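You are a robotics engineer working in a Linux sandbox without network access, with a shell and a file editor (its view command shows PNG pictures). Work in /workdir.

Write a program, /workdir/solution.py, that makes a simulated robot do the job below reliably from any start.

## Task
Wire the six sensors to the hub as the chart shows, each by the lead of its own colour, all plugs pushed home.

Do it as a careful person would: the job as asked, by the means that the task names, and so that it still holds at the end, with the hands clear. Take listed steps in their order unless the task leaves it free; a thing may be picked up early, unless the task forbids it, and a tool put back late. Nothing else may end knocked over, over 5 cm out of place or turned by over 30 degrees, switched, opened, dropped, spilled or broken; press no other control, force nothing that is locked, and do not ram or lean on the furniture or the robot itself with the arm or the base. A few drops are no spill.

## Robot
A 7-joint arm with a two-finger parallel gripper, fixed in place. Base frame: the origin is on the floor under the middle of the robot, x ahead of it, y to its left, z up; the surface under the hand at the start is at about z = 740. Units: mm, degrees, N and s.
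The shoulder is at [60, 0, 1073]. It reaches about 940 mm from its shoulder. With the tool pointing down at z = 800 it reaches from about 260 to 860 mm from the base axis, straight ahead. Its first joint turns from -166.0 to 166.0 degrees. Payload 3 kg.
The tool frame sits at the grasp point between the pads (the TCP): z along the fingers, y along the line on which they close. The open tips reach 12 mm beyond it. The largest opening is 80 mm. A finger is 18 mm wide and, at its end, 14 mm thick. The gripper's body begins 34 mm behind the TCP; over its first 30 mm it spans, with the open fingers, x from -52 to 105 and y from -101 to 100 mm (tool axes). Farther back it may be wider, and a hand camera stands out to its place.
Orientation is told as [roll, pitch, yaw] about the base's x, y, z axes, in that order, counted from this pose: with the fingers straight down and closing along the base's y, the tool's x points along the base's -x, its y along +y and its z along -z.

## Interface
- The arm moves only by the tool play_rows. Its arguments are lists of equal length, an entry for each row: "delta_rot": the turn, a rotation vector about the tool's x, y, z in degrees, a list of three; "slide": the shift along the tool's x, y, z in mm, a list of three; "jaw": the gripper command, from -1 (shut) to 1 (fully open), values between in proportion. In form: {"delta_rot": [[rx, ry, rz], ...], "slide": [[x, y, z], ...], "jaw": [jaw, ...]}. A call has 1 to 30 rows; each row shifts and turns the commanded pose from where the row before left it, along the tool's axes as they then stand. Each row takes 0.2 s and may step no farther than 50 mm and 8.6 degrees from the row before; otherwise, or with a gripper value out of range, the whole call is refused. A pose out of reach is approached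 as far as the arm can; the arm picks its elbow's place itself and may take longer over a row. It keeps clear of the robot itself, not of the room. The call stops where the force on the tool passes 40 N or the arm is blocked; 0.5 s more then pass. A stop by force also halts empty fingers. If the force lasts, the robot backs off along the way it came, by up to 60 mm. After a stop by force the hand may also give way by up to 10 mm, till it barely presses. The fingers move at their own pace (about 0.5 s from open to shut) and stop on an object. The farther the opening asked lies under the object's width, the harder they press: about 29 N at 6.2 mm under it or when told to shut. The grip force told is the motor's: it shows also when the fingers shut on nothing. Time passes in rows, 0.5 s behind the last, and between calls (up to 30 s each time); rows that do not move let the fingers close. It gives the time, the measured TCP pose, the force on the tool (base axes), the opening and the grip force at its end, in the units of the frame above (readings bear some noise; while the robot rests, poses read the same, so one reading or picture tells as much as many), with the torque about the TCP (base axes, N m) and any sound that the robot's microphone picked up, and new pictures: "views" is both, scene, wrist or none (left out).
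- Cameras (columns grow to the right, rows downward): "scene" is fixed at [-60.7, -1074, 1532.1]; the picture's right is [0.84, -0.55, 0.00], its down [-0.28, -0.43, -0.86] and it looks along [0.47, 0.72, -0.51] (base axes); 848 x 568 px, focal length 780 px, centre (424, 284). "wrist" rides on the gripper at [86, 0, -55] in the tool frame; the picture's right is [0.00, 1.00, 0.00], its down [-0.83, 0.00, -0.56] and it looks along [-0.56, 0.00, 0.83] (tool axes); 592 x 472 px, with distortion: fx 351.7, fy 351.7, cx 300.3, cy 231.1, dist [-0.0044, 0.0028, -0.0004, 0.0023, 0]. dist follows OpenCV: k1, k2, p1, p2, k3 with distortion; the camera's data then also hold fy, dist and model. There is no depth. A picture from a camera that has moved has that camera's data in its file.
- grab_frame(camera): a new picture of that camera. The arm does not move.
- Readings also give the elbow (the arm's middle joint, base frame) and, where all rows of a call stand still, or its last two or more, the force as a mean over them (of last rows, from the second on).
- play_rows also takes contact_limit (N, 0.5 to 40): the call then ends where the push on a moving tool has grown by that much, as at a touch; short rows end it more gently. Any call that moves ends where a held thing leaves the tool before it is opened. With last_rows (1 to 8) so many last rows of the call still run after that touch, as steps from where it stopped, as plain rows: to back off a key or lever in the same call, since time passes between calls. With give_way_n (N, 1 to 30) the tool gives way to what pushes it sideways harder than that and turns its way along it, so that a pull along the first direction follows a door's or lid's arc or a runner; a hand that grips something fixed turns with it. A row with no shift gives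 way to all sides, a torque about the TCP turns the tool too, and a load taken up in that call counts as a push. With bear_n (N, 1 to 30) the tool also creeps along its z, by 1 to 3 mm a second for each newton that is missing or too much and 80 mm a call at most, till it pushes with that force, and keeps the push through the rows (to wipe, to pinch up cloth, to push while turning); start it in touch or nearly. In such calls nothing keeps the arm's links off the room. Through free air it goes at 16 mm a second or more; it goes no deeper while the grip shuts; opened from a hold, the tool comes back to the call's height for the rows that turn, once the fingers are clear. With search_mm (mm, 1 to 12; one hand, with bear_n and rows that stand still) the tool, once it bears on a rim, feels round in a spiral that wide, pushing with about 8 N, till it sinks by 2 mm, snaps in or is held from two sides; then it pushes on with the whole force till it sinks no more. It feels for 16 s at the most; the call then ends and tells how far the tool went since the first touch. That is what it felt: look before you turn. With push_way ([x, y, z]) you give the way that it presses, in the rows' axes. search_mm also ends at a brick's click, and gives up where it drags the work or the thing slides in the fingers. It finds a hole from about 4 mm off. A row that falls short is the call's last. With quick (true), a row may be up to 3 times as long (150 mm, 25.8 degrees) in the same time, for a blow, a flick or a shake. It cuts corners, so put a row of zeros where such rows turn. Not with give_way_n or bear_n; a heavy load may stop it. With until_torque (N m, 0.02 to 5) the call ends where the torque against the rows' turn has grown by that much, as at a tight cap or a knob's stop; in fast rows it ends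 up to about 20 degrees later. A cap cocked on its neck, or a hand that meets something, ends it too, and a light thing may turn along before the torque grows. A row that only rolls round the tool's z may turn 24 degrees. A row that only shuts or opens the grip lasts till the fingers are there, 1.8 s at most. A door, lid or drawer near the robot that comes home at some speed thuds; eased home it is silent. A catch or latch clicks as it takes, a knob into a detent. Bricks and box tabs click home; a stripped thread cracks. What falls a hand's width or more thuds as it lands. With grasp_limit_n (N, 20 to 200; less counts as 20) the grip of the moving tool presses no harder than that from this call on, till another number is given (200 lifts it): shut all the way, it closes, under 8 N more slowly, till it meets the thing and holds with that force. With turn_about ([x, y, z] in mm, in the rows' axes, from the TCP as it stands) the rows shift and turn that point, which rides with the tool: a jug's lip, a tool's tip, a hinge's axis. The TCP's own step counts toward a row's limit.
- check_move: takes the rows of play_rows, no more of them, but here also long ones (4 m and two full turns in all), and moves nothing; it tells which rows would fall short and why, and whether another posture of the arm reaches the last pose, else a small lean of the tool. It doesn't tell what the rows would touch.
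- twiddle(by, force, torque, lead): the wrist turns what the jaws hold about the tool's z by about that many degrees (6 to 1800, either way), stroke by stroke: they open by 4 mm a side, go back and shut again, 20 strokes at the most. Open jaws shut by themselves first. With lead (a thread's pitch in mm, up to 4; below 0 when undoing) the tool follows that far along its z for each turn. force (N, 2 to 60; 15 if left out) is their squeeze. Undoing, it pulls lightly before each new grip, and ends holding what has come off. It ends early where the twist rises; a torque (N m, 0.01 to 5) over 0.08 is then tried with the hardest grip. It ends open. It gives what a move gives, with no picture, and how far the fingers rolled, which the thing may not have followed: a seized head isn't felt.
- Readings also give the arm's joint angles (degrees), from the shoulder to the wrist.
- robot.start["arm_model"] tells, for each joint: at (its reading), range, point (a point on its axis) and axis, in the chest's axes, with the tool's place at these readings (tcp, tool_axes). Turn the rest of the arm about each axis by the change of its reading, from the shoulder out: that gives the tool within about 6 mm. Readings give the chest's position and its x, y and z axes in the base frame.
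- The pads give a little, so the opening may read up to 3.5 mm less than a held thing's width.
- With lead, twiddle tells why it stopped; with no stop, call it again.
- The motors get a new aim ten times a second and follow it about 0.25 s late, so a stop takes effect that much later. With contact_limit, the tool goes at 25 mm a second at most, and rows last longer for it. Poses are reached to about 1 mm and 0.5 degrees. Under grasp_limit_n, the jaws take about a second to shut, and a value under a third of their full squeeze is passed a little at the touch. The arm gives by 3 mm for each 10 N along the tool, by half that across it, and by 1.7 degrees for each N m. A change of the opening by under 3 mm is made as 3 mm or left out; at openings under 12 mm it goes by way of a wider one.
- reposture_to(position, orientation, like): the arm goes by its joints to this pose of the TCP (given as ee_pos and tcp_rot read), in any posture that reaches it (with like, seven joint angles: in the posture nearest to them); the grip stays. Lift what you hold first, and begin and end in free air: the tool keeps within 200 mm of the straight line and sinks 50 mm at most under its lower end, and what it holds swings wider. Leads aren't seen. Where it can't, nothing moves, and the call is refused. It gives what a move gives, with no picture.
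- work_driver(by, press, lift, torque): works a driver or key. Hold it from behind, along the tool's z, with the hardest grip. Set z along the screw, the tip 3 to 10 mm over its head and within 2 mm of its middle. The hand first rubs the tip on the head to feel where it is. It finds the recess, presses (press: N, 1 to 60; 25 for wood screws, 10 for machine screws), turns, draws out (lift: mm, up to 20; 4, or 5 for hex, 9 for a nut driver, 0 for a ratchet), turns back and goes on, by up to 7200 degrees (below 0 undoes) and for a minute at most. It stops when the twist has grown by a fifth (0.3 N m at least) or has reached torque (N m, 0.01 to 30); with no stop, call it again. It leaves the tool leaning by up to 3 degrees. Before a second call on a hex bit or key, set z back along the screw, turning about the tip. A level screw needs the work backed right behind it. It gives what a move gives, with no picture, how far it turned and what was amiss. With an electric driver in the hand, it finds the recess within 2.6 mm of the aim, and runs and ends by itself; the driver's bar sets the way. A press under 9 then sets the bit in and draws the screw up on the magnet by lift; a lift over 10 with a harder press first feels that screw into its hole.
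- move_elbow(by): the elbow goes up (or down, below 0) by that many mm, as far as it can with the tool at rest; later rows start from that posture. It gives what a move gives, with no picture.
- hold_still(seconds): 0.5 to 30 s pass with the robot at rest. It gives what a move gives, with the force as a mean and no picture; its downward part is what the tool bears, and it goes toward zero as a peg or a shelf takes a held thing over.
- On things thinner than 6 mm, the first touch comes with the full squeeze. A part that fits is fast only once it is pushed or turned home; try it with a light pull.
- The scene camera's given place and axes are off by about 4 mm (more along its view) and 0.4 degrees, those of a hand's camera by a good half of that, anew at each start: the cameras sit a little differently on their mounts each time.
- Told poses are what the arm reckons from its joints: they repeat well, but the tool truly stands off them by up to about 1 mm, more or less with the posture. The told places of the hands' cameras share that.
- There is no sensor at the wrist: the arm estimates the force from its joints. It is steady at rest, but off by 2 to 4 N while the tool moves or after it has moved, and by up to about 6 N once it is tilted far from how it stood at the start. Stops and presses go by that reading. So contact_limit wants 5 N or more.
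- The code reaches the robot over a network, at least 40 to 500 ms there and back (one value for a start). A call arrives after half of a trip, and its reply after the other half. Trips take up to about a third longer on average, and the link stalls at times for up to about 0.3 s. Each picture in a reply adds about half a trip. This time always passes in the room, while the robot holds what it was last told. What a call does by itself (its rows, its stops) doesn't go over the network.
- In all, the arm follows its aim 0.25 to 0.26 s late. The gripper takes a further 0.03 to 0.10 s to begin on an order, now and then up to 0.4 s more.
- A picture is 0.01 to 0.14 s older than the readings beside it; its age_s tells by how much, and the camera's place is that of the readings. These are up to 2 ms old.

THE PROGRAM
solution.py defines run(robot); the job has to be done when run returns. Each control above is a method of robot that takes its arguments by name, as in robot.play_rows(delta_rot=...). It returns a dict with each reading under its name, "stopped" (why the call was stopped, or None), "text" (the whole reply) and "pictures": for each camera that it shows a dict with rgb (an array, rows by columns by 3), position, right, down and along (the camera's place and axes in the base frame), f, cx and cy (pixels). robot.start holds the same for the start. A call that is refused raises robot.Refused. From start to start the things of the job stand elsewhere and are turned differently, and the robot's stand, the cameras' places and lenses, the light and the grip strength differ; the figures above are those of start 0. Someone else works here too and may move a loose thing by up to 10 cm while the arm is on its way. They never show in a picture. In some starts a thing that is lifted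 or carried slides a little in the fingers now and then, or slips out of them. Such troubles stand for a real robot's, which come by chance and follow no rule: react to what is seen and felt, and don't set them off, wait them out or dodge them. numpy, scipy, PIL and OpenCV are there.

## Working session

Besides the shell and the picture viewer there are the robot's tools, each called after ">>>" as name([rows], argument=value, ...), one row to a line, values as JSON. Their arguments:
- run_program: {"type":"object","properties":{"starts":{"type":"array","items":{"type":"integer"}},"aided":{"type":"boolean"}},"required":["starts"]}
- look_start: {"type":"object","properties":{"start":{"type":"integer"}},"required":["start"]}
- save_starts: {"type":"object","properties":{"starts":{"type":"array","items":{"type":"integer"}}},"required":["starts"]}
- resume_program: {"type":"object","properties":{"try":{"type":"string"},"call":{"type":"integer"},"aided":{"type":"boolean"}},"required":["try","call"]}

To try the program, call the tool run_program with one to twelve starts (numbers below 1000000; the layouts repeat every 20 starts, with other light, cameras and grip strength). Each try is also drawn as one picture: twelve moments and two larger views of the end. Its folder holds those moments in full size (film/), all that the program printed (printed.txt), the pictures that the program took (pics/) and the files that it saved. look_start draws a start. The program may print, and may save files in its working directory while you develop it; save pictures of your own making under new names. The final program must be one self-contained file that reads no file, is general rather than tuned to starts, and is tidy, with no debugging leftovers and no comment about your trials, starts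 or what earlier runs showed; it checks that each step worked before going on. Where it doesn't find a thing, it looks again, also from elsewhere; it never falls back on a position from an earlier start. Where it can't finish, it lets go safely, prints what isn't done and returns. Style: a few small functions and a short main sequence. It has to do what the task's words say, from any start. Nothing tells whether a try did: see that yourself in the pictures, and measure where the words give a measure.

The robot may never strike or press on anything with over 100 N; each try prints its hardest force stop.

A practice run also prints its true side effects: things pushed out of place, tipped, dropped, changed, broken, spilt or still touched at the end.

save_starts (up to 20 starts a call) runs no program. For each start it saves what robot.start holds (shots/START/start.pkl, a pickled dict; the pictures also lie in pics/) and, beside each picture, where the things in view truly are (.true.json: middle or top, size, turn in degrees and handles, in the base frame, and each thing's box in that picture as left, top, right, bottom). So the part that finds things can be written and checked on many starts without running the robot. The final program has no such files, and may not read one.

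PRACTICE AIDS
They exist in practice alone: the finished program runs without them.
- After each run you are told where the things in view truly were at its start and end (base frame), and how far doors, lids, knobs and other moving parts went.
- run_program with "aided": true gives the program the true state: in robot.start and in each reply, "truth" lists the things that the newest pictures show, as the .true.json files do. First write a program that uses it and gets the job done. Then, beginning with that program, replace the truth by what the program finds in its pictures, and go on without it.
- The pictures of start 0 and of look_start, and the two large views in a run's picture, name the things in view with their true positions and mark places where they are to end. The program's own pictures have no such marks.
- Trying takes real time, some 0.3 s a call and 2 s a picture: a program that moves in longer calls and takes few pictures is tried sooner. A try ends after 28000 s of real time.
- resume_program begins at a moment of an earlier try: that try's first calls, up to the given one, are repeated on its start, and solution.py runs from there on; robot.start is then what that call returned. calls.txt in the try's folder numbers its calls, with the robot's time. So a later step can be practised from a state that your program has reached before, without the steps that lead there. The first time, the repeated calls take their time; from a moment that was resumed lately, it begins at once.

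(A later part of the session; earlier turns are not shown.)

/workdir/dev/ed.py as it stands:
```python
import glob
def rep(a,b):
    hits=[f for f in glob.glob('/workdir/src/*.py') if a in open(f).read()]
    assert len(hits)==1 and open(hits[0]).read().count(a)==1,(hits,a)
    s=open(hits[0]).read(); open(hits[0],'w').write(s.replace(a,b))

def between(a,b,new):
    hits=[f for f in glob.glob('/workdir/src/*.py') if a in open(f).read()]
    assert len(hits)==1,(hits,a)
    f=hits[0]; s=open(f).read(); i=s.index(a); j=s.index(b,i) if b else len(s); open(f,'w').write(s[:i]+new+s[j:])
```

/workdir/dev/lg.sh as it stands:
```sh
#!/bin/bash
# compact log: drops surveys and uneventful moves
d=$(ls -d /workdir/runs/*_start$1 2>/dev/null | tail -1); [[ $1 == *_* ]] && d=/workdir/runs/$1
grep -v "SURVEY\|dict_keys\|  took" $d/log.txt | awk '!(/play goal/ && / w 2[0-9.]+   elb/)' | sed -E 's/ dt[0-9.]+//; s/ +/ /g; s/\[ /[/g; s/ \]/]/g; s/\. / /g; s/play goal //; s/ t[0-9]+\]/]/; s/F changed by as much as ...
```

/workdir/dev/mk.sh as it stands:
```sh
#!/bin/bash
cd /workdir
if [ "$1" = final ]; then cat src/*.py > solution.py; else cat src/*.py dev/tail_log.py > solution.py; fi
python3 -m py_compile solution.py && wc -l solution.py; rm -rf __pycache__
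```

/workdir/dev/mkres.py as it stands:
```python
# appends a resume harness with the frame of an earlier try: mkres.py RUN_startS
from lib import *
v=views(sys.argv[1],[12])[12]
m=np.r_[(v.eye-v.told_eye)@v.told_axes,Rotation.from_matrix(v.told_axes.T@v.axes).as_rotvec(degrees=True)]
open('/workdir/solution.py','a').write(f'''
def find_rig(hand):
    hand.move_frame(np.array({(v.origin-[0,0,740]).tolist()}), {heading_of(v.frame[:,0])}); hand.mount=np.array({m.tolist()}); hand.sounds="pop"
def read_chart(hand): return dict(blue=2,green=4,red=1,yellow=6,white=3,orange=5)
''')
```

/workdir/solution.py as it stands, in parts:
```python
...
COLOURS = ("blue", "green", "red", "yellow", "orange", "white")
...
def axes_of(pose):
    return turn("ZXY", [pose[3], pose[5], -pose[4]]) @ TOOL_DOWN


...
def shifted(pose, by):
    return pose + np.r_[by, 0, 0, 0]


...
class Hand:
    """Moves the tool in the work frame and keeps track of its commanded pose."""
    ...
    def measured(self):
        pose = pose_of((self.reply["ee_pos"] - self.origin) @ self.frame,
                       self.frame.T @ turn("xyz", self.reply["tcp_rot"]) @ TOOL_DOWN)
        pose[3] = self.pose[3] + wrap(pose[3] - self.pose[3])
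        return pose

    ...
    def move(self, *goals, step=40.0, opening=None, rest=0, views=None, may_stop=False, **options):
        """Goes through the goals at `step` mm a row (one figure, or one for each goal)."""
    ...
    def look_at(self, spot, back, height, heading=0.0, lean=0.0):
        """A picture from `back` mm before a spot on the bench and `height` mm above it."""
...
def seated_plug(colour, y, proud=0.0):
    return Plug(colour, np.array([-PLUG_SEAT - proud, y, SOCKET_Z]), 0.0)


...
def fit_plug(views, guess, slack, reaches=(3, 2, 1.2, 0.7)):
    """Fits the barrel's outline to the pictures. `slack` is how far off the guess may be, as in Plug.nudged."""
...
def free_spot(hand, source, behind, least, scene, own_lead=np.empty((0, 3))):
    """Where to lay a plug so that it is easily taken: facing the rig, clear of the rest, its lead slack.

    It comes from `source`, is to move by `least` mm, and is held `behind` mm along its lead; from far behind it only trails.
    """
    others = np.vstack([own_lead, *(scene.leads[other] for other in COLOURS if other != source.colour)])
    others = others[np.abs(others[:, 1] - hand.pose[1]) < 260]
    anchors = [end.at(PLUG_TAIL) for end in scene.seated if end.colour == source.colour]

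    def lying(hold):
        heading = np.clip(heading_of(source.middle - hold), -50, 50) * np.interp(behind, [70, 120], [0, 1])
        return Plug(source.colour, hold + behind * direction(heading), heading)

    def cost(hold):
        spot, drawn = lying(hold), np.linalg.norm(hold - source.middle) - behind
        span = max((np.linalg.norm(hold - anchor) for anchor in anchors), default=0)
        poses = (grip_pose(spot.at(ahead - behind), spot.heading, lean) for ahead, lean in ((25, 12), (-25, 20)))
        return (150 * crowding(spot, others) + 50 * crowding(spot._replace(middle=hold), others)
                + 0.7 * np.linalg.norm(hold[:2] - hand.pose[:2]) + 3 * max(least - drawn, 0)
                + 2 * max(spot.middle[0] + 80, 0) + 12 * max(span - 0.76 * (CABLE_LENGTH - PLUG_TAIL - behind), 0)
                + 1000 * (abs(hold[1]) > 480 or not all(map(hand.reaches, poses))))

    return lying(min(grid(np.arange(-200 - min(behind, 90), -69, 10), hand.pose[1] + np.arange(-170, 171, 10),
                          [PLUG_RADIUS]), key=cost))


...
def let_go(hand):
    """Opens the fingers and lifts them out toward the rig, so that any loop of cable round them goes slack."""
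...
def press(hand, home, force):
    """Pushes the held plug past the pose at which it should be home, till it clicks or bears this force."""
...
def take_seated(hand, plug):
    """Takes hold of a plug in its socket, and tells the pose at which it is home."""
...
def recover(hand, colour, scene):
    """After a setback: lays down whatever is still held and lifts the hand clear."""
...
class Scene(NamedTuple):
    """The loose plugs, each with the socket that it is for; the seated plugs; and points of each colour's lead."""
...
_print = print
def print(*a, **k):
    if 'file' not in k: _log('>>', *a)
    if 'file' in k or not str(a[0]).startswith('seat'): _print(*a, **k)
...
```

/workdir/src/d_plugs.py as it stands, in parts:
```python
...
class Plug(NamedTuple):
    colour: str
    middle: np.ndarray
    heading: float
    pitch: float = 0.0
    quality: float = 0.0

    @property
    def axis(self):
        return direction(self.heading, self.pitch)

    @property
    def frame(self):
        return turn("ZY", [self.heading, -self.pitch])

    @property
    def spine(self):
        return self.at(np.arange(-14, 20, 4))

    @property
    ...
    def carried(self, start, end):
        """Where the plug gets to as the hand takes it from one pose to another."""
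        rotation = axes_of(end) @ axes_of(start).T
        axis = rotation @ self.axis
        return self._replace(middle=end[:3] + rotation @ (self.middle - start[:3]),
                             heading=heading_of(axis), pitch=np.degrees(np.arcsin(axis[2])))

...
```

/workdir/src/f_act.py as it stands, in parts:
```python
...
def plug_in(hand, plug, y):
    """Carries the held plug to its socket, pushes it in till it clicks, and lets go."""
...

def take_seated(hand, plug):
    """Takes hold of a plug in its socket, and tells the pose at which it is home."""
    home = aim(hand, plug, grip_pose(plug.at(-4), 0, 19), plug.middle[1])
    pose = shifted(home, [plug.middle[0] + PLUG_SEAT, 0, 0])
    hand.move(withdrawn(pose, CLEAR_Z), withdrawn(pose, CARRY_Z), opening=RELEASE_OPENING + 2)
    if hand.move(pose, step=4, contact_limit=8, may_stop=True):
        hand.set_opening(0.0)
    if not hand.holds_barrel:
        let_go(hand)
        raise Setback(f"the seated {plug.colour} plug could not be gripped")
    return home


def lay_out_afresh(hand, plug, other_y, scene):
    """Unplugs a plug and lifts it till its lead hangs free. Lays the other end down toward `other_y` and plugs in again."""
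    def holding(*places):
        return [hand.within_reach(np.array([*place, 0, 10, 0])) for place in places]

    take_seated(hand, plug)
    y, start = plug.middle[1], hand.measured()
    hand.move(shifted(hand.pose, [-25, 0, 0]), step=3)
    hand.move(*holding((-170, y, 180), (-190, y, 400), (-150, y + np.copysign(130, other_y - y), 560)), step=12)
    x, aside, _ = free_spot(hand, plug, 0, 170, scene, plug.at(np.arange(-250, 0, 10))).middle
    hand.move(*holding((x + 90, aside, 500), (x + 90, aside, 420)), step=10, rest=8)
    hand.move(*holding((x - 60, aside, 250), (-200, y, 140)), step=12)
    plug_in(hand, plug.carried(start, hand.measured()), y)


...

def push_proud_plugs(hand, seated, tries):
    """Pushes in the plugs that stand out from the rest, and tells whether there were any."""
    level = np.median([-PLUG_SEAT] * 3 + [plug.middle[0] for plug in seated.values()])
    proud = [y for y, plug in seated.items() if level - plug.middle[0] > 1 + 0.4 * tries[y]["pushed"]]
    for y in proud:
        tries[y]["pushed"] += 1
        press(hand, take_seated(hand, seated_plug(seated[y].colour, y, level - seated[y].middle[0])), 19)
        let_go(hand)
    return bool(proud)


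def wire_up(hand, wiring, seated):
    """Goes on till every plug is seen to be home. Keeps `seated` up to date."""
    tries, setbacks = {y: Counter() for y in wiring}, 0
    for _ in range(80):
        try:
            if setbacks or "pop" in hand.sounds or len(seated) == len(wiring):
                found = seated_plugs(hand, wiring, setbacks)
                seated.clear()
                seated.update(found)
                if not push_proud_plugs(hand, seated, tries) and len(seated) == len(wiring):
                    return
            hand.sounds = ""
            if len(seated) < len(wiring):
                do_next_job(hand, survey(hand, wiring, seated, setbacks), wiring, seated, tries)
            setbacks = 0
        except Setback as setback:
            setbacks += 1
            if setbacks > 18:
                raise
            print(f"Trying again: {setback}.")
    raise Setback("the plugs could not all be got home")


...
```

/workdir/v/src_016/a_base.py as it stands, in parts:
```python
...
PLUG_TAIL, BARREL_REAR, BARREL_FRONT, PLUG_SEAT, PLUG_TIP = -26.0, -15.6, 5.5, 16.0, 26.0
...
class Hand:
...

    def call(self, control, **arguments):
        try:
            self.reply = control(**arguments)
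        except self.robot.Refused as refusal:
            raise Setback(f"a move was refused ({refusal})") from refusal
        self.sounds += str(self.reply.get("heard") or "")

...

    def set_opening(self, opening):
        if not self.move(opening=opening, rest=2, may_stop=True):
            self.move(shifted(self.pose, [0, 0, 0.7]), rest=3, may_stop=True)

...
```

```bash
cd /workdir && for s in 11093 8098 2083 12088 6095 66 10096; do echo "== $s"; dev/lg.sh $s 200 | sed -E 's/ elb.*//; s/; the c.*//' | awk '/SEATS/ {last=$0; if (n) {print; n=0}} /SEATED-GRIP/ {if (!n) print last; n=1; k=3} k>0 {print; k--}' | cut -c1-150; done
```

```text
== 11093
[318] SEATS v153 o-335:-0.2 w-255:-0.5(q0.85) y-175:-0.2 y-95:-0.2 o-57:-0.6 g-19:-0.5 w19:-0.1 b57:-0.4 r95:3.9 r175:0.1 g255:-0.1 b335:-0.5
[321] SEATED-GRIP red 95.0
[322] [-13.9 95 45.8 -0 19 0.] off [-8.3 -0 0.3 0.2 -0.5 0.1] F [-1.4 -0.1 3.7] w 13.6 row 9: LIM th
[331] SEATS v159 o-335:0.1 w-255:-0.2 y-175:-0.4 y-95:-0.3 o-57:-0.4 g-19:-0.2 w19:-0.1 b57:-0.5 r95:0.8 r175:-0.4 g255:0.4 b335:-0.1
[331] SEATS v159 o-335:0.1 w-255:-0.2 y-175:-0.4 y-95:-0.3 o-57:-0.4 g-19:-0.2 w19:-0.1 b57:-0.5 r95:0.8 r175:-0.4 g255:0.4 b335:-0.1
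== 8098
[273] SEATS v132 o-335:0.9 w-255:1.8 y-175:-0.8 y-95:-0.6 o-57:-0.8 g-19:-0.5 w19:-0.5 b57:-0.6 r95:-0.6 r175:-0.7 g255:-0.7 b335:-0.5
[276] SEATED-GRIP orange -335.0
[277] [-13.9 -335 45.8 -0 19 0.] off [-5.8 -0.8 -0.1 0.2 -0.3 0.2] F [-18.8 5.7 4.6] w 14.2
[283] SEATED-GRIP white -255.0
[284] [-13.9 -255 45.8 -0 19 0.] off [-7.7 -0.5 0.1 0 -0.3 0.1] F [-19.5 5.2 4.9] w 14.0
[293] SEATS v138 o-335:-0.4 w-255:-0.2 y-175:-1.0 y-95:-0.9 o-57:-0.7 g-19:-0.3 w19:-0.6 b57:-0.8 r95:-0.6 r175:-0.7 g255:-1.0 b335:-0.8
[293] SEATS v138 o-335:-0.4 w-255:-0.2 y-175:-1.0 y-95:-0.9 o-57:-0.7 g-19:-0.3 w19:-0.6 b57:-0.8 r95:-0.6 r175:-0.7 g255:-1.0 b335:-0.8
== 2083
[254] SEATS v118 o-335:-0.2 w-255:0.4 y-175:-0.1 y-95:-0.6 o-57:-0.4 g-19:1.2 w19:0.4 b57:0.0 r95:0.1 r175:0.4 g255:-0.1 b335:0.5
[257] SEATED-GRIP green -19.0
[258] [-13.9 -19 45.8 -0 19 0.] off [-7.4 -0.4 -0.3 0.2 -0.5 0.] F [-5.8 4.1 1.8] w 13.7 row 7: LIM th
[267] SEATS v124 o-335:-0.1 w-255:0.4 y-175:0.1 y-95:-0.3 o-57:-0.4 g-19:-0.3 w19:0.3 b57:-0.1 r95:-0.1 r175:0.3 g255:-0.3 b335:0.2
[267] SEATS v124 o-335:-0.1 w-255:0.4 y-175:0.1 y-95:-0.3 o-57:-0.4 g-19:-0.3 w19:0.3 b57:-0.1 r95:-0.1 r175:0.3 g255:-0.3 b335:0.2
== 12088
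[114] SEATS v62 o-57:-0.5 w19:-0.8 r95:-0.8 r175:1.3 b335:-0.5
[117] SEATED-GRIP red 175.0
[118] [-13.9 175 45.8 -0 19 0.] off [-7.1 0.7 -0.2 -0.1 -0.2 0.] F [-24.2 1.3 6.5] w 14.1
[124] JOB blue[-32.9 152.4 7.4] h-9.2 p-0.0 q0.97 -> 57
[298] SEATS v145 o-335:-0.5 w-255:0.0 y-175:-0.2 y-95:-0.5 o-57:-0.4 g-19:-0.6 w19:-0.5 b57:-0.6 r95:-0.6 r175:-0.0 g255:-0.6 b335:-0.4
== 6095
[336] SEATS v155 o-335:-0.0 w-255:0.1 y-175:-0.3 y-95:-0.4 o-57:-0.3 g-19:-0.6 w19:1.3 b57:-0.2 r95:-0.3 r175:-0.1 g255:-0.1 b335:-0.3
[339] SEATED-GRIP white 19.0
[340] [-13.9 19 45.8 -0 19 0.] off [-7.6 0 -0.2 0 -0.6 0.2] F [-5.6 -1.2 3.] w 13.7 row 7: LIM th
[349] SEATS v161 o-335:-0.2 w-255:-0.1 y-175:-0.2 y-95:-0.3 o-57:-0.2 g-19:-0.6 w19:-0.1 b57:-0.2 r95:-0.3 r175:-0.1 g255:-0.4 b335:-0.6
[349] SEATS v161 o-335:-0.2 w-255:-0.1 y-175:-0.2 y-95:-0.3 o-57:-0.2 g-19:-0.6 w19:-0.1 b57:-0.2 r95:-0.3 r175:-0.1 g255:-0.4 b335:-0.6
== 66
[311] SEATS v154 o-335:1.3 w-255:0.2 y-175:-0.0 y-95:0.3 o-57:0.2 g-19:0.6 w19:0.2 b57:0.4 r95:0.7 r175:0.4 g255:1.8 b335:-0.6
[314] SEATED-GRIP orange -335.0
[315] [-13.9 -335 45.8 -0 19 0.] off [-9.1 0 0.7 0.5 -0.5 0.1] F [-4.5 2.2 1.8] w 13.7 row 7: LIM th
[321] SEATED-GRIP green 255.0
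[322] [-13.9 255 45.8 -0 19 0.] off [-5.7 0.7 -0.3 -0 -0.3 0.1] F [-18.2 0.4 3.] w 14.0
[331] SEATS v160 o-335:-0.7 w-255:-1.2 y-175:-0.2 y-95:0.2 o-57:-0.7 g-19:-0.3 w19:-0.5 b57:-0.3 r95:-0.6 r175:-0.8 g255:0.1 b335:-0.3
[331] SEATS v160 o-335:-0.7 w-255:-1.2 y-175:-0.2 y-95:0.2 o-57:-0.7 g-19:-0.3 w19:-0.5 b57:-0.3 r95:-0.6 r175:-0.8 g255:0.1 b335:-0.3
== 10096
[139] SEATS v75 o-335:-0.2 w19:-0.7 r95:-0.7 g255:3.0
[142] SEATED-GRIP green 255.0
[143] [-13.9 255 45.8 -0 19 0.] off [-9.2 0.2 -0.7 -0.2 -0.4 0.] F [-0.1 1.8 3.2] w 14.0 row 9: LIM th
[144] [-23.4 255.2 45.1 -0.2 18.6 0.] off [0.3 0 0 0.1 0 0.] F [0.4 1.1 4.3] w 14.0
[180] SEATS v96 o-335:-0.3 w19:-0.7 r95:-0.9 r175:-1.0 g255:3.4
[180] SEATS v96 o-335:-0.3 w19:-0.7 r95:-0.9 r175:-1.0 g255:3.4
[183] SEATED-GRIP green 255.0
[184] [-13.9 255 45.8 -0 19 0.] off [-8.3 0.5 -0.2 -0.3 -0.6 -0.1] F [-0.5 0.5 2.5] w 14.0 row 9: LIM th
[185] [-22.4 255.5 45.6 -0.3 18.4 -0.1] off [0.3 0 0 0.1 -0 0.] F [-0.5 0.5 3.4] w 14.0
[279] SEATED-GRIP blue 335.0
[280] [-45.9 334.7 45.6 0.1 19 0.] off [0.3 -0.1 -0.1 0.1 0 0.] F [0.1 -1.7 2.2] w 14.3 pop
[282] spot [-150 225.1] 0
[299] SEATS v145 o-335:-0.1 w-255:-0.7 o-57:-0.6 g-19:-0.3 w19:-0.6 r95:-0.7 r175:-0.7 g255:-0.0 b335:-0.5
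[386] SEATS v183 y-175:-0.6 y-95:-0.9 o-57:1.1 g-19:-0.9 w19:4.0 r95:-0.5 r175:-0.5 g255:-0.6 b335:-1.0
[389] SEATED-GRIP orange -57.0
[390] [-13.9 -57 45.8 -0 19 0.] off [-7.4 0.1 -0.7 0.1 -0.7 0.3] F [-21.1 3.9 3.9] w 13.8
[396] SEATED-GRIP white 19.0
[397] [-13.9 19 45.8 -0 19 0.] off [-7.3 -0.3 0.1 0.3 -0.6 0.1] F [-3.8 2.7 2.4] w 13.8 row 9: LIM th
[403] JOB orange[-105.9 -327.6 7.4] h-48.7 p-0.0 q0.98 -> -335
[476] SEATS v220 o-335:0.0 w-255:-0.3 y-175:-0.4 y-95:-0.4 o-57:0.2 g-19:-0.7 w19:0.3 b57:-0.4 r95:-0.5 r175:-0.5 g255:-0.1 b335:-0.5
```

```bash
cd /workdir && grep -B8 "HOME red 95" runs/017_start11093/log.txt | sed -E 's/ +/ /g' | cut -c1-160 | tail -4; dev/mk.sh && (cd dev && python3 mkres.py 017_start11093) && cat >> solution.py <<'EOF'
def run(robot):
    hand = Hand(robot); find_rig(hand); np.set_printoptions(precision=2)
    def report(tag, colour, y):
        view = hand.look_at((0, y + 19), 94, 175)
        fit = max((fit_plug([view], seated_plug(colour, y, p), [8, 1.5, 0.3, 3, 1]) for p in (0, 6)), key=lambda f: f.quality)
        T = [(t['name'][:3], ((np.array(t['centre']) - hand.origin) @ hand.frame)) for t in hand.reply['truth'] if 'plug' in t['name']]
        _print(tag, 'seen %.2f' % (-16 - fit.middle[0]), ' '.join(f'{n}{p}' for n, p in T if abs(p[1] - y) < 85), repr(hand.sounds)); hand.sounds = ''
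        return -16 - fit.middle[0]
    def push(colour, y, proud):
        press(hand, take_seated(hand, seated_plug(colour, y, proud)), 19); let_go(hand)
    p = report('before', 'red', 95); push('red', 95, p)
    p = report('pushed', 'red', 95); push('red', 95, p)
    p = report('pushed twice', 'red', 95)
    home = take_seated(hand, seated_plug('red', 95, p))
    hand.move(rest=10, bear_n=24, push_way=axes_of(home)[0].tolist(), may_stop=True); _print('  bear', hand.measured()[:3], hand.force)
    hand.pose = hand.measured(); let_go(hand)
    report('borne', 'red', 95)
    for pull in (2.5, 4, 5.5):
        take_seated(hand, seated_plug('red', 175))
        hand.move(shifted(hand.pose, [-pull, 0, 0]), step=0.5, rest=2); _print('  pull', pull, hand.measured()[:3], hand.force); let_go(hand)
        p = report('pulled', 'red', 175)
        if p > 7: break
        push('red', 175, p); report('pushed', 'red', 175)
EOF
sed -n '317,320p' runs/017_start11093/calls.txt
```

```text
[54 t146] took v32 w 13.6
[56 t150] held v33 dt0.0 red[-45.4 94.8 42.4] h-0.2 p1.9 q0.85 exp d [0. 0.3 0. ] h-0.2 p-0.2 w 13.6
[59 t156] play goal [-18.9 95.3 49.1 -0. 16.7 0. ] off [-8.2 -0.1 -0.1 -0.2 -0.8 0. ] F [-28.7 2.4 6. ] w 13.6 snap elb 1236 
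[62 t161] HOME red 95
1333 solution.py
317 908.2 s play_rows
318 910.3 s play_rows
319 912.9 s play_rows
320 915.4 s play_rows
```

>>> resume_program(try="runs/017_start11093", call=318, aided=true)

```text
start 11093: the program ran to its end; ended at 1016 s after 61 calls; force stops 0; side effects: none; picture: runs/018_start11093/film.png
truly, at the start (base frame, mm): blue lead middle [343.0, 435.0, 743.0]; blue plug middle [448.0, 508.0, 747.0], turned -70.0 degrees; blue plug middle [470.0, 447.0, 747.0], turned -70.0 degrees; green lead middle [209.0, 523.0, 743.0]; green plug middle [310.0, 603.0, 747.0], turned -66.0 degrees; green plug middle [336.0, 544.0, 747.0], turned -66.0 degrees; red lead middle [563.0, 284.0, 744.0]; red plug middle [549.0, 409.0, 747.0], turned -5.0 degrees; red plug middle [612.0, 404.0, 747.0], turned -10.0 degrees; yellow lead middle [708.0, 11.0, 743.0]; yellow plug middle [744.0, 133.0, 747.0], turned -31.0 degrees; yellow plug middle [799.0, 101.0, 747.0], turned -31.0 degrees; white lead middle [560.0, 225.0, 743.0]; white plug middle [637.0, 336.0, 748.0], turned -49.0 degrees; white plug middle [663.0, 285.0, 747.0], turned -43.0 degrees; orange lead middle [663.0, 187.0, 743.0]
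truly, at the end (base frame, mm): blue lead middle [487.0, 482.0, 780.0]; blue plug middle [420.0, 653.0, 782.0], turned -43.0 degrees; blue plug middle [616.0, 457.0, 782.0], turned -45.0 degrees; green lead middle [545.0, 441.0, 777.0]; green plug middle [478.0, 594.0, 782.0], turned -37.0 degrees; red lead middle [540.0, 401.0, 758.0]; red plug middle [531.0, 533.0, 779.0], turned -37.0 degrees; red plug middle [589.0, 483.0, 781.0], turned -45.0 degrees; yellow lead middle [718.0, 214.0, 766.0]; white lead middle [667.0, 269.0, 757.0]; orange lead middle [734.0, 225.0, 768.0]; wiring chart middle [786.0, 633.0, 873.0], turned -47.0 degrees
before seen 3.22 blu[-16.28  57.73  41.21] red[-16.22 175.11  41.21] red[-19.09  94.5   40.21] whi[-16.3   19.55  40.21] 'pop'
pushed seen 0.28 blu[-16.28  57.73  41.21] red[-16.22 175.11  41.21] red[-16.97  95.21  40.21] whi[-16.3   19.55  40.21] ''
pushed twice seen 0.10 blu[-16.28  57.73  41.21] red[-16.22 175.11  41.21] red[-16.97  95.21  40.21] whi[-16.3   19.55  40.21] ''
  bear [-21.28  95.14  45.41] [-24.68   0.79   6.6 ]
borne seen 0.13 blu[-16.28  57.73  41.21] red[-16.22 175.11  41.21] red[-16.97  95.21  40.21] whi[-16.3   19.55  40.21] ''
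  pull 2.5 [-21.73 175.25  46.01] [ 5.73  0.63 -1.5 ]
pulled seen 0.29 gre[-16.89 252.18  41.21] red[-16.93 174.4   41.21] red[-16.97  95.21  40.21] ''
pushed seen -0.33 gre[-16.89 252.18  41.21] red[-16.22 175.11  41.21] red[-16.97  95.21  40.21] ''
  pull 4 [-23.01 174.97  46.01] [ 5.73  1.62 -0.6 ]
pulled seen 0.58 gre[-16.89 252.18  41.21] red[-17.63 175.11  41.21] red[-16.97  95.21  40.21] ''
pushed seen -0.13 gre[-16.89 252.18  41.21] red[-16.22 175.11  41.21] red[-16.97  95.21  40.21] ''
  pull 5.5 [-26.75 175.19  45.41] [ 0.07 -0.35 -0.3 ]
pulled seen 7.16 gre[-16.89 252.18  41.21] red[-22.58 171.58  38.21] red[-16.97  95.21  40.21] ''
```

```bash
cd /workdir/dev && cat > e1.py <<'EOF'
from ed import *
rep('''def lay_out_afresh(''','''def unplug(hand, plug):
    """Draws a plug out of its socket, and tells where it then is."""
    take_seated(hand, plug)
    start = hand.measured()
    hand.move(shifted(hand.pose, [-25, 0, 0]), step=3)
    return plug.carried(start, hand.measured())


def lay_out_afresh(''')
rep('''    take_seated(hand, plug)
    y, start = plug.middle[1], hand.measured()
    hand.move(shifted(hand.pose, [-25, 0, 0]), step=3)
''','''    y, plug = plug.middle[1], unplug(hand, plug)
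    start = hand.measured()
''')
between('def push_proud_plugs(', 'def wire_up(', '''def push_proud_plugs(hand, seated, tries):
    """Pushes in the plugs that stand out from the rest, or plugs them in anew. Tells whether there were any."""
    level = np.median([-PLUG_SEAT] * 3 + [plug.middle[0] for plug in seated.values()])
    proud = {y: by for y, plug in seated.items() if (by := level - plug.middle[0]) > 0.9 + 0.3 * tries[y]["pushed"]}
    for y, by in proud.items():
        tries[y]["pushed"] += 1
        plug = seated_plug(seated[y].colour, y, by)
        if by > 2.2 and tries[y]["pushed"] % 2 == 0:
            plug_in(hand, unplug(hand, plug), y)
        else:
            press(hand, take_seated(hand, plug), 19)
            let_go(hand)
    return bool(proud)


''')
EOF
python3 e1.py; cd ..; grep -n "sounds\|clicked" src/*.py; dev/mk.sh && (cd dev && python3 mkres.py 017_start11093); tail -2 runs/018_start11093/calls.txt
```

```text
src/a_base.py:116:        self.opening, self.sounds = 80.0, ""
src/a_base.py:133:    def clicked(self):
src/a_base.py:134:        return self.sounds.rfind("snap") > self.sounds.rfind("pop")
src/a_base.py:169:        self.sounds += str(self.reply.get("heard") or "")
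src/f_act.py:101:        if not pushed or hand.clicked or -hand.force[0] > force - 3:
src/f_act.py:121:        if hand.clicked:
src/f_act.py:225:    if "pop" in hand.sounds:
src/f_act.py:278:            if setbacks or "pop" in hand.sounds or len(seated) == len(wiring):
src/f_act.py:284:            hand.sounds = ""
1344 solution.py
378 1014.0 s play_rows
379 1015.5 s play_rows
```

```bash
cd /workdir/dev && cat > e1.py <<'EOF'
from ed import *
rep('self.opening, self.sounds = 80.0, ""','self.opening, self.clicked, self.popped = 80.0, False, False')
rep('''    @property
    def clicked(self):
        return self.sounds.rfind("snap") > self.sounds.rfind("pop")

''','')
rep('''    def call(self, control, **arguments):
''','''    def call(self, control, **arguments):
        """Runs a control. Notes a plug's click, which counts till the grip changes, and any plug's popping out."""
''')
rep('''        self.sounds += str(self.reply.get("heard") or "")
''','''        heard = str(self.reply.get("heard") or "")
        self.clicked |= "snap" in heard
        self.popped |= "pop" in heard
''')
rep('''    def set_opening(self, opening):
''','''    def set_opening(self, opening):
        self.clicked = False
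''')
rep('    if "pop" in hand.sounds:','    if hand.popped:')
rep('setbacks or "pop" in hand.sounds or','setbacks or hand.popped or')
rep('hand.sounds = ""','hand.popped = False')
EOF
python3 e1.py; cd ..; sed -i 's/hand.sounds="pop"/hand.popped=True/' dev/mkres.py; dev/mk.sh && (cd dev && python3 mkres.py 017_start11093)
```

```text
1344 solution.py
```

>>> resume_program(try="runs/018_start11093", call=379)

```text
start 11093: the program ran to its end; ended at 1166 s after 68 calls; force stops 0; side effects: none; picture: runs/019_start11093/film.png
truly, at the start (base frame, mm): blue lead middle [343.0, 435.0, 743.0]; blue plug middle [448.0, 508.0, 747.0], turned -70.0 degrees; blue plug middle [470.0, 447.0, 747.0], turned -70.0 degrees; green lead middle [209.0, 523.0, 743.0]; green plug middle [310.0, 603.0, 747.0], turned -66.0 degrees; green plug middle [336.0, 544.0, 747.0], turned -66.0 degrees; red lead middle [563.0, 284.0, 744.0]; red plug middle [549.0, 409.0, 747.0], turned -5.0 degrees; red plug middle [612.0, 404.0, 747.0], turned -10.0 degrees; yellow lead middle [708.0, 11.0, 743.0]; yellow plug middle [744.0, 133.0, 747.0], turned -31.0 degrees; yellow plug middle [799.0, 101.0, 747.0], turned -31.0 degrees; white lead middle [560.0, 225.0, 743.0]; white plug middle [637.0, 336.0, 748.0], turned -49.0 degrees; white plug middle [663.0, 285.0, 747.0], turned -43.0 degrees; orange lead middle [663.0, 187.0, 743.0]
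truly, at the end (base frame, mm): blue lead middle [479.0, 480.0, 778.0]; blue plug middle [420.0, 653.0, 782.0], turned -43.0 degrees; blue plug middle [616.0, 457.0, 782.0], turned -45.0 degrees; green lead middle [540.0, 440.0, 778.0]; green plug middle [477.0, 593.0, 783.0], turned -38.0 degrees; green plug middle [669.0, 404.0, 782.0], turned 130.0 degrees; red lead middle [540.0, 406.0, 761.0]; red plug middle [533.0, 540.0, 781.0], turned -45.0 degrees; red plug middle [590.0, 483.0, 781.0], turned -45.0 degrees; yellow lead middle [718.0, 214.0, 766.0]; yellow plug middle [724.0, 349.0, 782.0], turned -45.0 degrees; yellow plug middle [781.0, 292.0, 782.0], turned -45.0 degrees; white lead middle [666.0, 269.0, 757.0]; white plug middle [643.0, 430.0, 781.0], turned -45.0 degrees; white plug middle [837.0, 236.0, 782.0], turned -45.0 degrees; orange lead middle [734.0, 225.0, 768.0]
All six sensors are wired.
```

```bash
cd /workdir && dev/lg.sh 019_start11093 200 | sed -E 's/ elb.*//' | cut -c1-160
```

```text
[6] SEATS v5 o-335:-0.1 w-255:-0.4 y-175:-0.2 y-95:-0.1 o-57:-0.3 g-19:-0.1 w19:-0.2 b57:-0.5 r95:1.0 r175:8.3 g255:-0.4 b335:-0.8
[9] [-29.4 175.1 46 -0 19 0.] off [0.6 0 -0.1 0 0.1 0.] F [-2.5 -0.1 -0.1] w 13.6 pop
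[9] SEATED-GRIP red 175.0
[10] [-13.9 175 45.8 -0 19 0.] off [-8.4 0.2 -3.9 0 -0.7 -0.2] F [-29.2 0.8 0.1] w 13.6
[11] [-22.5 175 45.8 0 19 0.] off [-0.8 0.2 -4.5 -0.1 -0.4 -0.1] F [-3.7 2.5 -2.6] w 13.6
[16] SEATED-GRIP red 95.0
[17] [-13.9 95 45.8 -0 19 0.] off [-8 0.2 -0.1 0.1 -0.5 0.1] F [-2.5 -1.1 1.1] w 13.6 row 7: LIM th
[26] SEATS v11 o-335:0.2 w-255:0.0 y-175:-0.9 y-95:-0.8 o-57:-0.3 g-19:-0.2 w19:-0.1 b57:-0.4 r95:-0.1 g255:0.0 b335:-0.5
[29] JOB red[-25.4 169.2 7.4] h41.4 p-0.0 q0.93 -> 175
[32] site v15 red[-26.3 169.1 7.8] h42.0 p-2.6 q0.84 34 8004 99
[32] grip cost19.8 [-41.5 157.8 15.8 -3 20 0.] 43 False [0 0 2.]
[34] [-41.5 157.8 15.8 -3 20 0.] off [0.3 -0.5 0.4 -0.2 0 0.] F [-1.1 0.6 -1.1] w 42.8
[35] [-41.5 157.7 15.9 -3.1 20 0.] off [-2.1 1 0.7 0.3 -0.1 0.] F [-9.6 2.1 2.9] w 13.9
[36] spot [-130 159.1] 0
[37] [-158.1 159.1 78 -0 20 0.] off [61 0.9 -0.4 -1.7 0.1 -0.2] F [1.8 2.3 -2.4] w 2.7 row 10: LIM t
[38] [-66 158.8 19.4 -2.1 20.1 -0.1] off [-0.3 -0.2 2.4 -0 0 -0.2] F [-2 -0.1 2.8] w 2.4 row 14: LIM t
[40] LAID red [-70.1 160.2 117.7 -2.1 20.1 -0.3]
[43] JOB red[-35.5 164.3 7.4] h28.5 p-0.1 q0.86 -> 175
[46] site v22 red[-35.8 163.9 7.7] h26.6 p-1.5 q0.89 32 7780 99
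[46] grip cost5.4 [-44.5 160.5 15.6 6.6 17.5 0.] 35 True [0 0 2.]
[48] [-44.5 160.5 15.6 6.6 17.5 0.] off [-0.3 0.9 0.4 0.2 -0.3 0.2] F [-1.1 1.2 -0.1] w 35.0
[52] held v26 red[-46.2 175 44.] h0.1 p-0.9 q0.83 exp d [0 0.3 -1.3] h0.1 p0.2 w 13.6
[54] [-31.1 175.3 48.7 -0 20.1 0.] off [-2.1 0.3 0.1 -0.1 -0.1 0.1] F [-9 2.2 2.1] w 13.6
[56] [-36.2 175.4 48.6 -0.1 20.1 0.] off [8.8 0 1 0.1 -1.5 -0.] F [-1.1 1.8 -1.1] w 13.6 row 3: it sank and bears again, or is held from two sides; the c snap
[56] SEARCH [0.1 0.5] -1.8
[57] [-18.1 175.4 49.3 -0 20.1 0.] off [-9.5 -0.1 -0.1 0.2 -0.7 -0.3] F [-2.5 1 -0.4] w 13.6 row 8: LIM th
[60] HOME red 175
[66] SEATS v32 o-335:-0.1 w-255:-0.3 y-175:-0.5 y-95:-0.4 o-57:-0.0 g-19:0.1 w19:0.0 b57:-0.3 r95:-0.2 r175:0.2 g255:0.6 b335:-0.6
[66] >> All six sensors are wired.
```

```bash
cd /workdir/dev && cat > e1.py <<'EOF'
from ed import *
between('def push_proud_plugs(', 'def wire_up(', '''def push_proud_plugs(hand, seated, tries):
    """Pushes in the plugs that stand out from the rest, or plugs them in anew. Tells whether there were any."""
    level = np.median([-PLUG_SEAT] * 3 + [plug.middle[0] for plug in seated.values()])
    proud = {y: by for y, plug in seated.items() if (by := level - plug.middle[0]) > 0.9 + 0.3 * tries[y]["pushed"]}
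    for y, by in proud.items():
        tries[y]["pushed"] += 1
        plug = seated_plug(seated[y].colour, y, by)
        try:
            if by > (5 if tries[y]["pushed"] % 2 else 2.2):
                plug_in(hand, unplug(hand, plug), y)
            else:
                press(hand, take_seated(hand, plug), 19)
                let_go(hand)
        except Setback:
            recover(hand, plug.colour, Scene([], list(seated.values()), {}))
            raise
    return bool(proud)


''')
rep('*(scene.leads[other] for other in COLOURS if other != source.colour)])','*(points for colour, points in scene.leads.items() if colour != source.colour)])')
EOF
python3 e1.py; cd ..; dev/mk.sh final; awk 'length > 120 {print FNR": "length": "$0}' solution.py; python3 - <<'EOF'
import ast,re
s=open('/workdir/solution.py').read(); t=ast.parse(s)
names=[n.name for n in ast.walk(t) if isinstance(n,(ast.FunctionDef,ast.ClassDef))]+[a.asname or a.name for n in ast.walk(t) if isinstance(n,(ast.Import,ast.ImportFrom)) for a in n.names]+re.findall(r'\b[A-Z][A-Z_]{3,}\b',s)
print('once:',{n for n in names if len(re.findall(r'\b'+n+r'\b',s))<2})
for f in ast.walk(t):
    if isinstance(f,ast.FunctionDef):
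        loads={n.id for n in ast.walk(f) if isinstance(n,ast.Name) and isinstance(n.ctx,ast.Load)}
        un=({n.id for n in ast.walk(f) if isinstance(n,ast.Name) and isinstance(n.ctx,ast.Store)}|{a.arg for a in f.args.args})-loads-{'_','self'}
        if un: print(f.name,un)
EOF
```

```text
1284 solution.py
701: 126:     """Follows the cable from the plug's tail through the points of its colour; past a kink or a gap, to the next new ones."""
721: 124:     """A plug, its cable's course, and points around it: of the rest of its lead, of all other cable, and of other plugs."""
774: 124:     """The fingers come down at `landing`, slide over to the pose and shut there. `plug` is as if its cable ran straight."""
810: 121:             cost = abs(length + 4) / 4 + (skew / 10) ** 2 + (lean - 19) / 4 + (28 - opening + abs(aside) + depth - 4) / 8
879: 124:     grips = [grip._replace(cost=grip.cost + chance.uniform(5, 6.5) * tries["failed"]) for grip in plugging_grips(site.plug)]
941: 122:                      + cheapest(done | {job})[0], job) for job in range(len(jobs)) if job not in done), default=(0, None))
949: 125:     It comes from `source`, is to move by `least` mm, and is held `behind` mm along its lead; from far behind it only trails.
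994: 123:     """Lays the held plug at the spot, drawing it back a little so that it lies straight; short of it if the lead snags."""
1121: 124:     """Unplugs a plug and lifts it till its lead hangs free. Lays the other end down toward `other_y` and plugs in again."""
once: {'run', 'TM_CCOEFF_NORMED', 'MORPH_ELLIPSE', 'INTER_LINEAR', 'WARP_INVERSE_MAP', 'RETR_LIST', 'CHAIN_APPROX_NONE'}
```

```bash
cd /workdir && wc -l solution.py src/* && cat dev/mk.sh && awk 'length>120 {print FILENAME": "FNR": "$0}' src/*.py
```

```text
  1284 solution.py
   330 src/a_base.py
    89 src/b_rig.py
    69 src/c_chart.py
   282 src/d_plugs.py
   201 src/e_plan.py
   313 src/f_act.py
  2568 total
#!/bin/bash
cd /workdir
if [ "$1" = final ]; then cat src/*.py > solution.py; else cat src/*.py dev/tail_log.py > solution.py; fi
python3 -m py_compile solution.py && wc -l solution.py; rm -rf __pycache__
src/d_plugs.py: 213:     """Follows the cable from the plug's tail through the points of its colour; past a kink or a gap, to the next new ones."""
src/d_plugs.py: 233:     """A plug, its cable's course, and points around it: of the rest of its lead, of all other cable, and of other plugs."""
src/e_plan.py: 4:     """The fingers come down at `landing`, slide over to the pose and shut there. `plug` is as if its cable ran straight."""
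src/e_plan.py: 40:             cost = abs(length + 4) / 4 + (skew / 10) ** 2 + (lean - 19) / 4 + (28 - opening + abs(aside) + depth - 4) / 8
src/e_plan.py: 109:     grips = [grip._replace(cost=grip.cost + chance.uniform(5, 6.5) * tries["failed"]) for grip in plugging_grips(site.plug)]
src/e_plan.py: 171:                      + cheapest(done | {job})[0], job) for job in range(len(jobs)) if job not in done), default=(0, None))
src/e_plan.py: 179:     It comes from `source`, is to move by `least` mm, and is held `behind` mm along its lead; from far behind it only trails.
src/f_act.py: 23:     """Lays the held plug at the spot, drawing it back a little so that it lies straight; short of it if the lead snags."""
src/f_act.py: 150:     """Unplugs a plug and lifts it till its lead hangs free. Lays the other end down toward `other_y` and plugs in again."""
```

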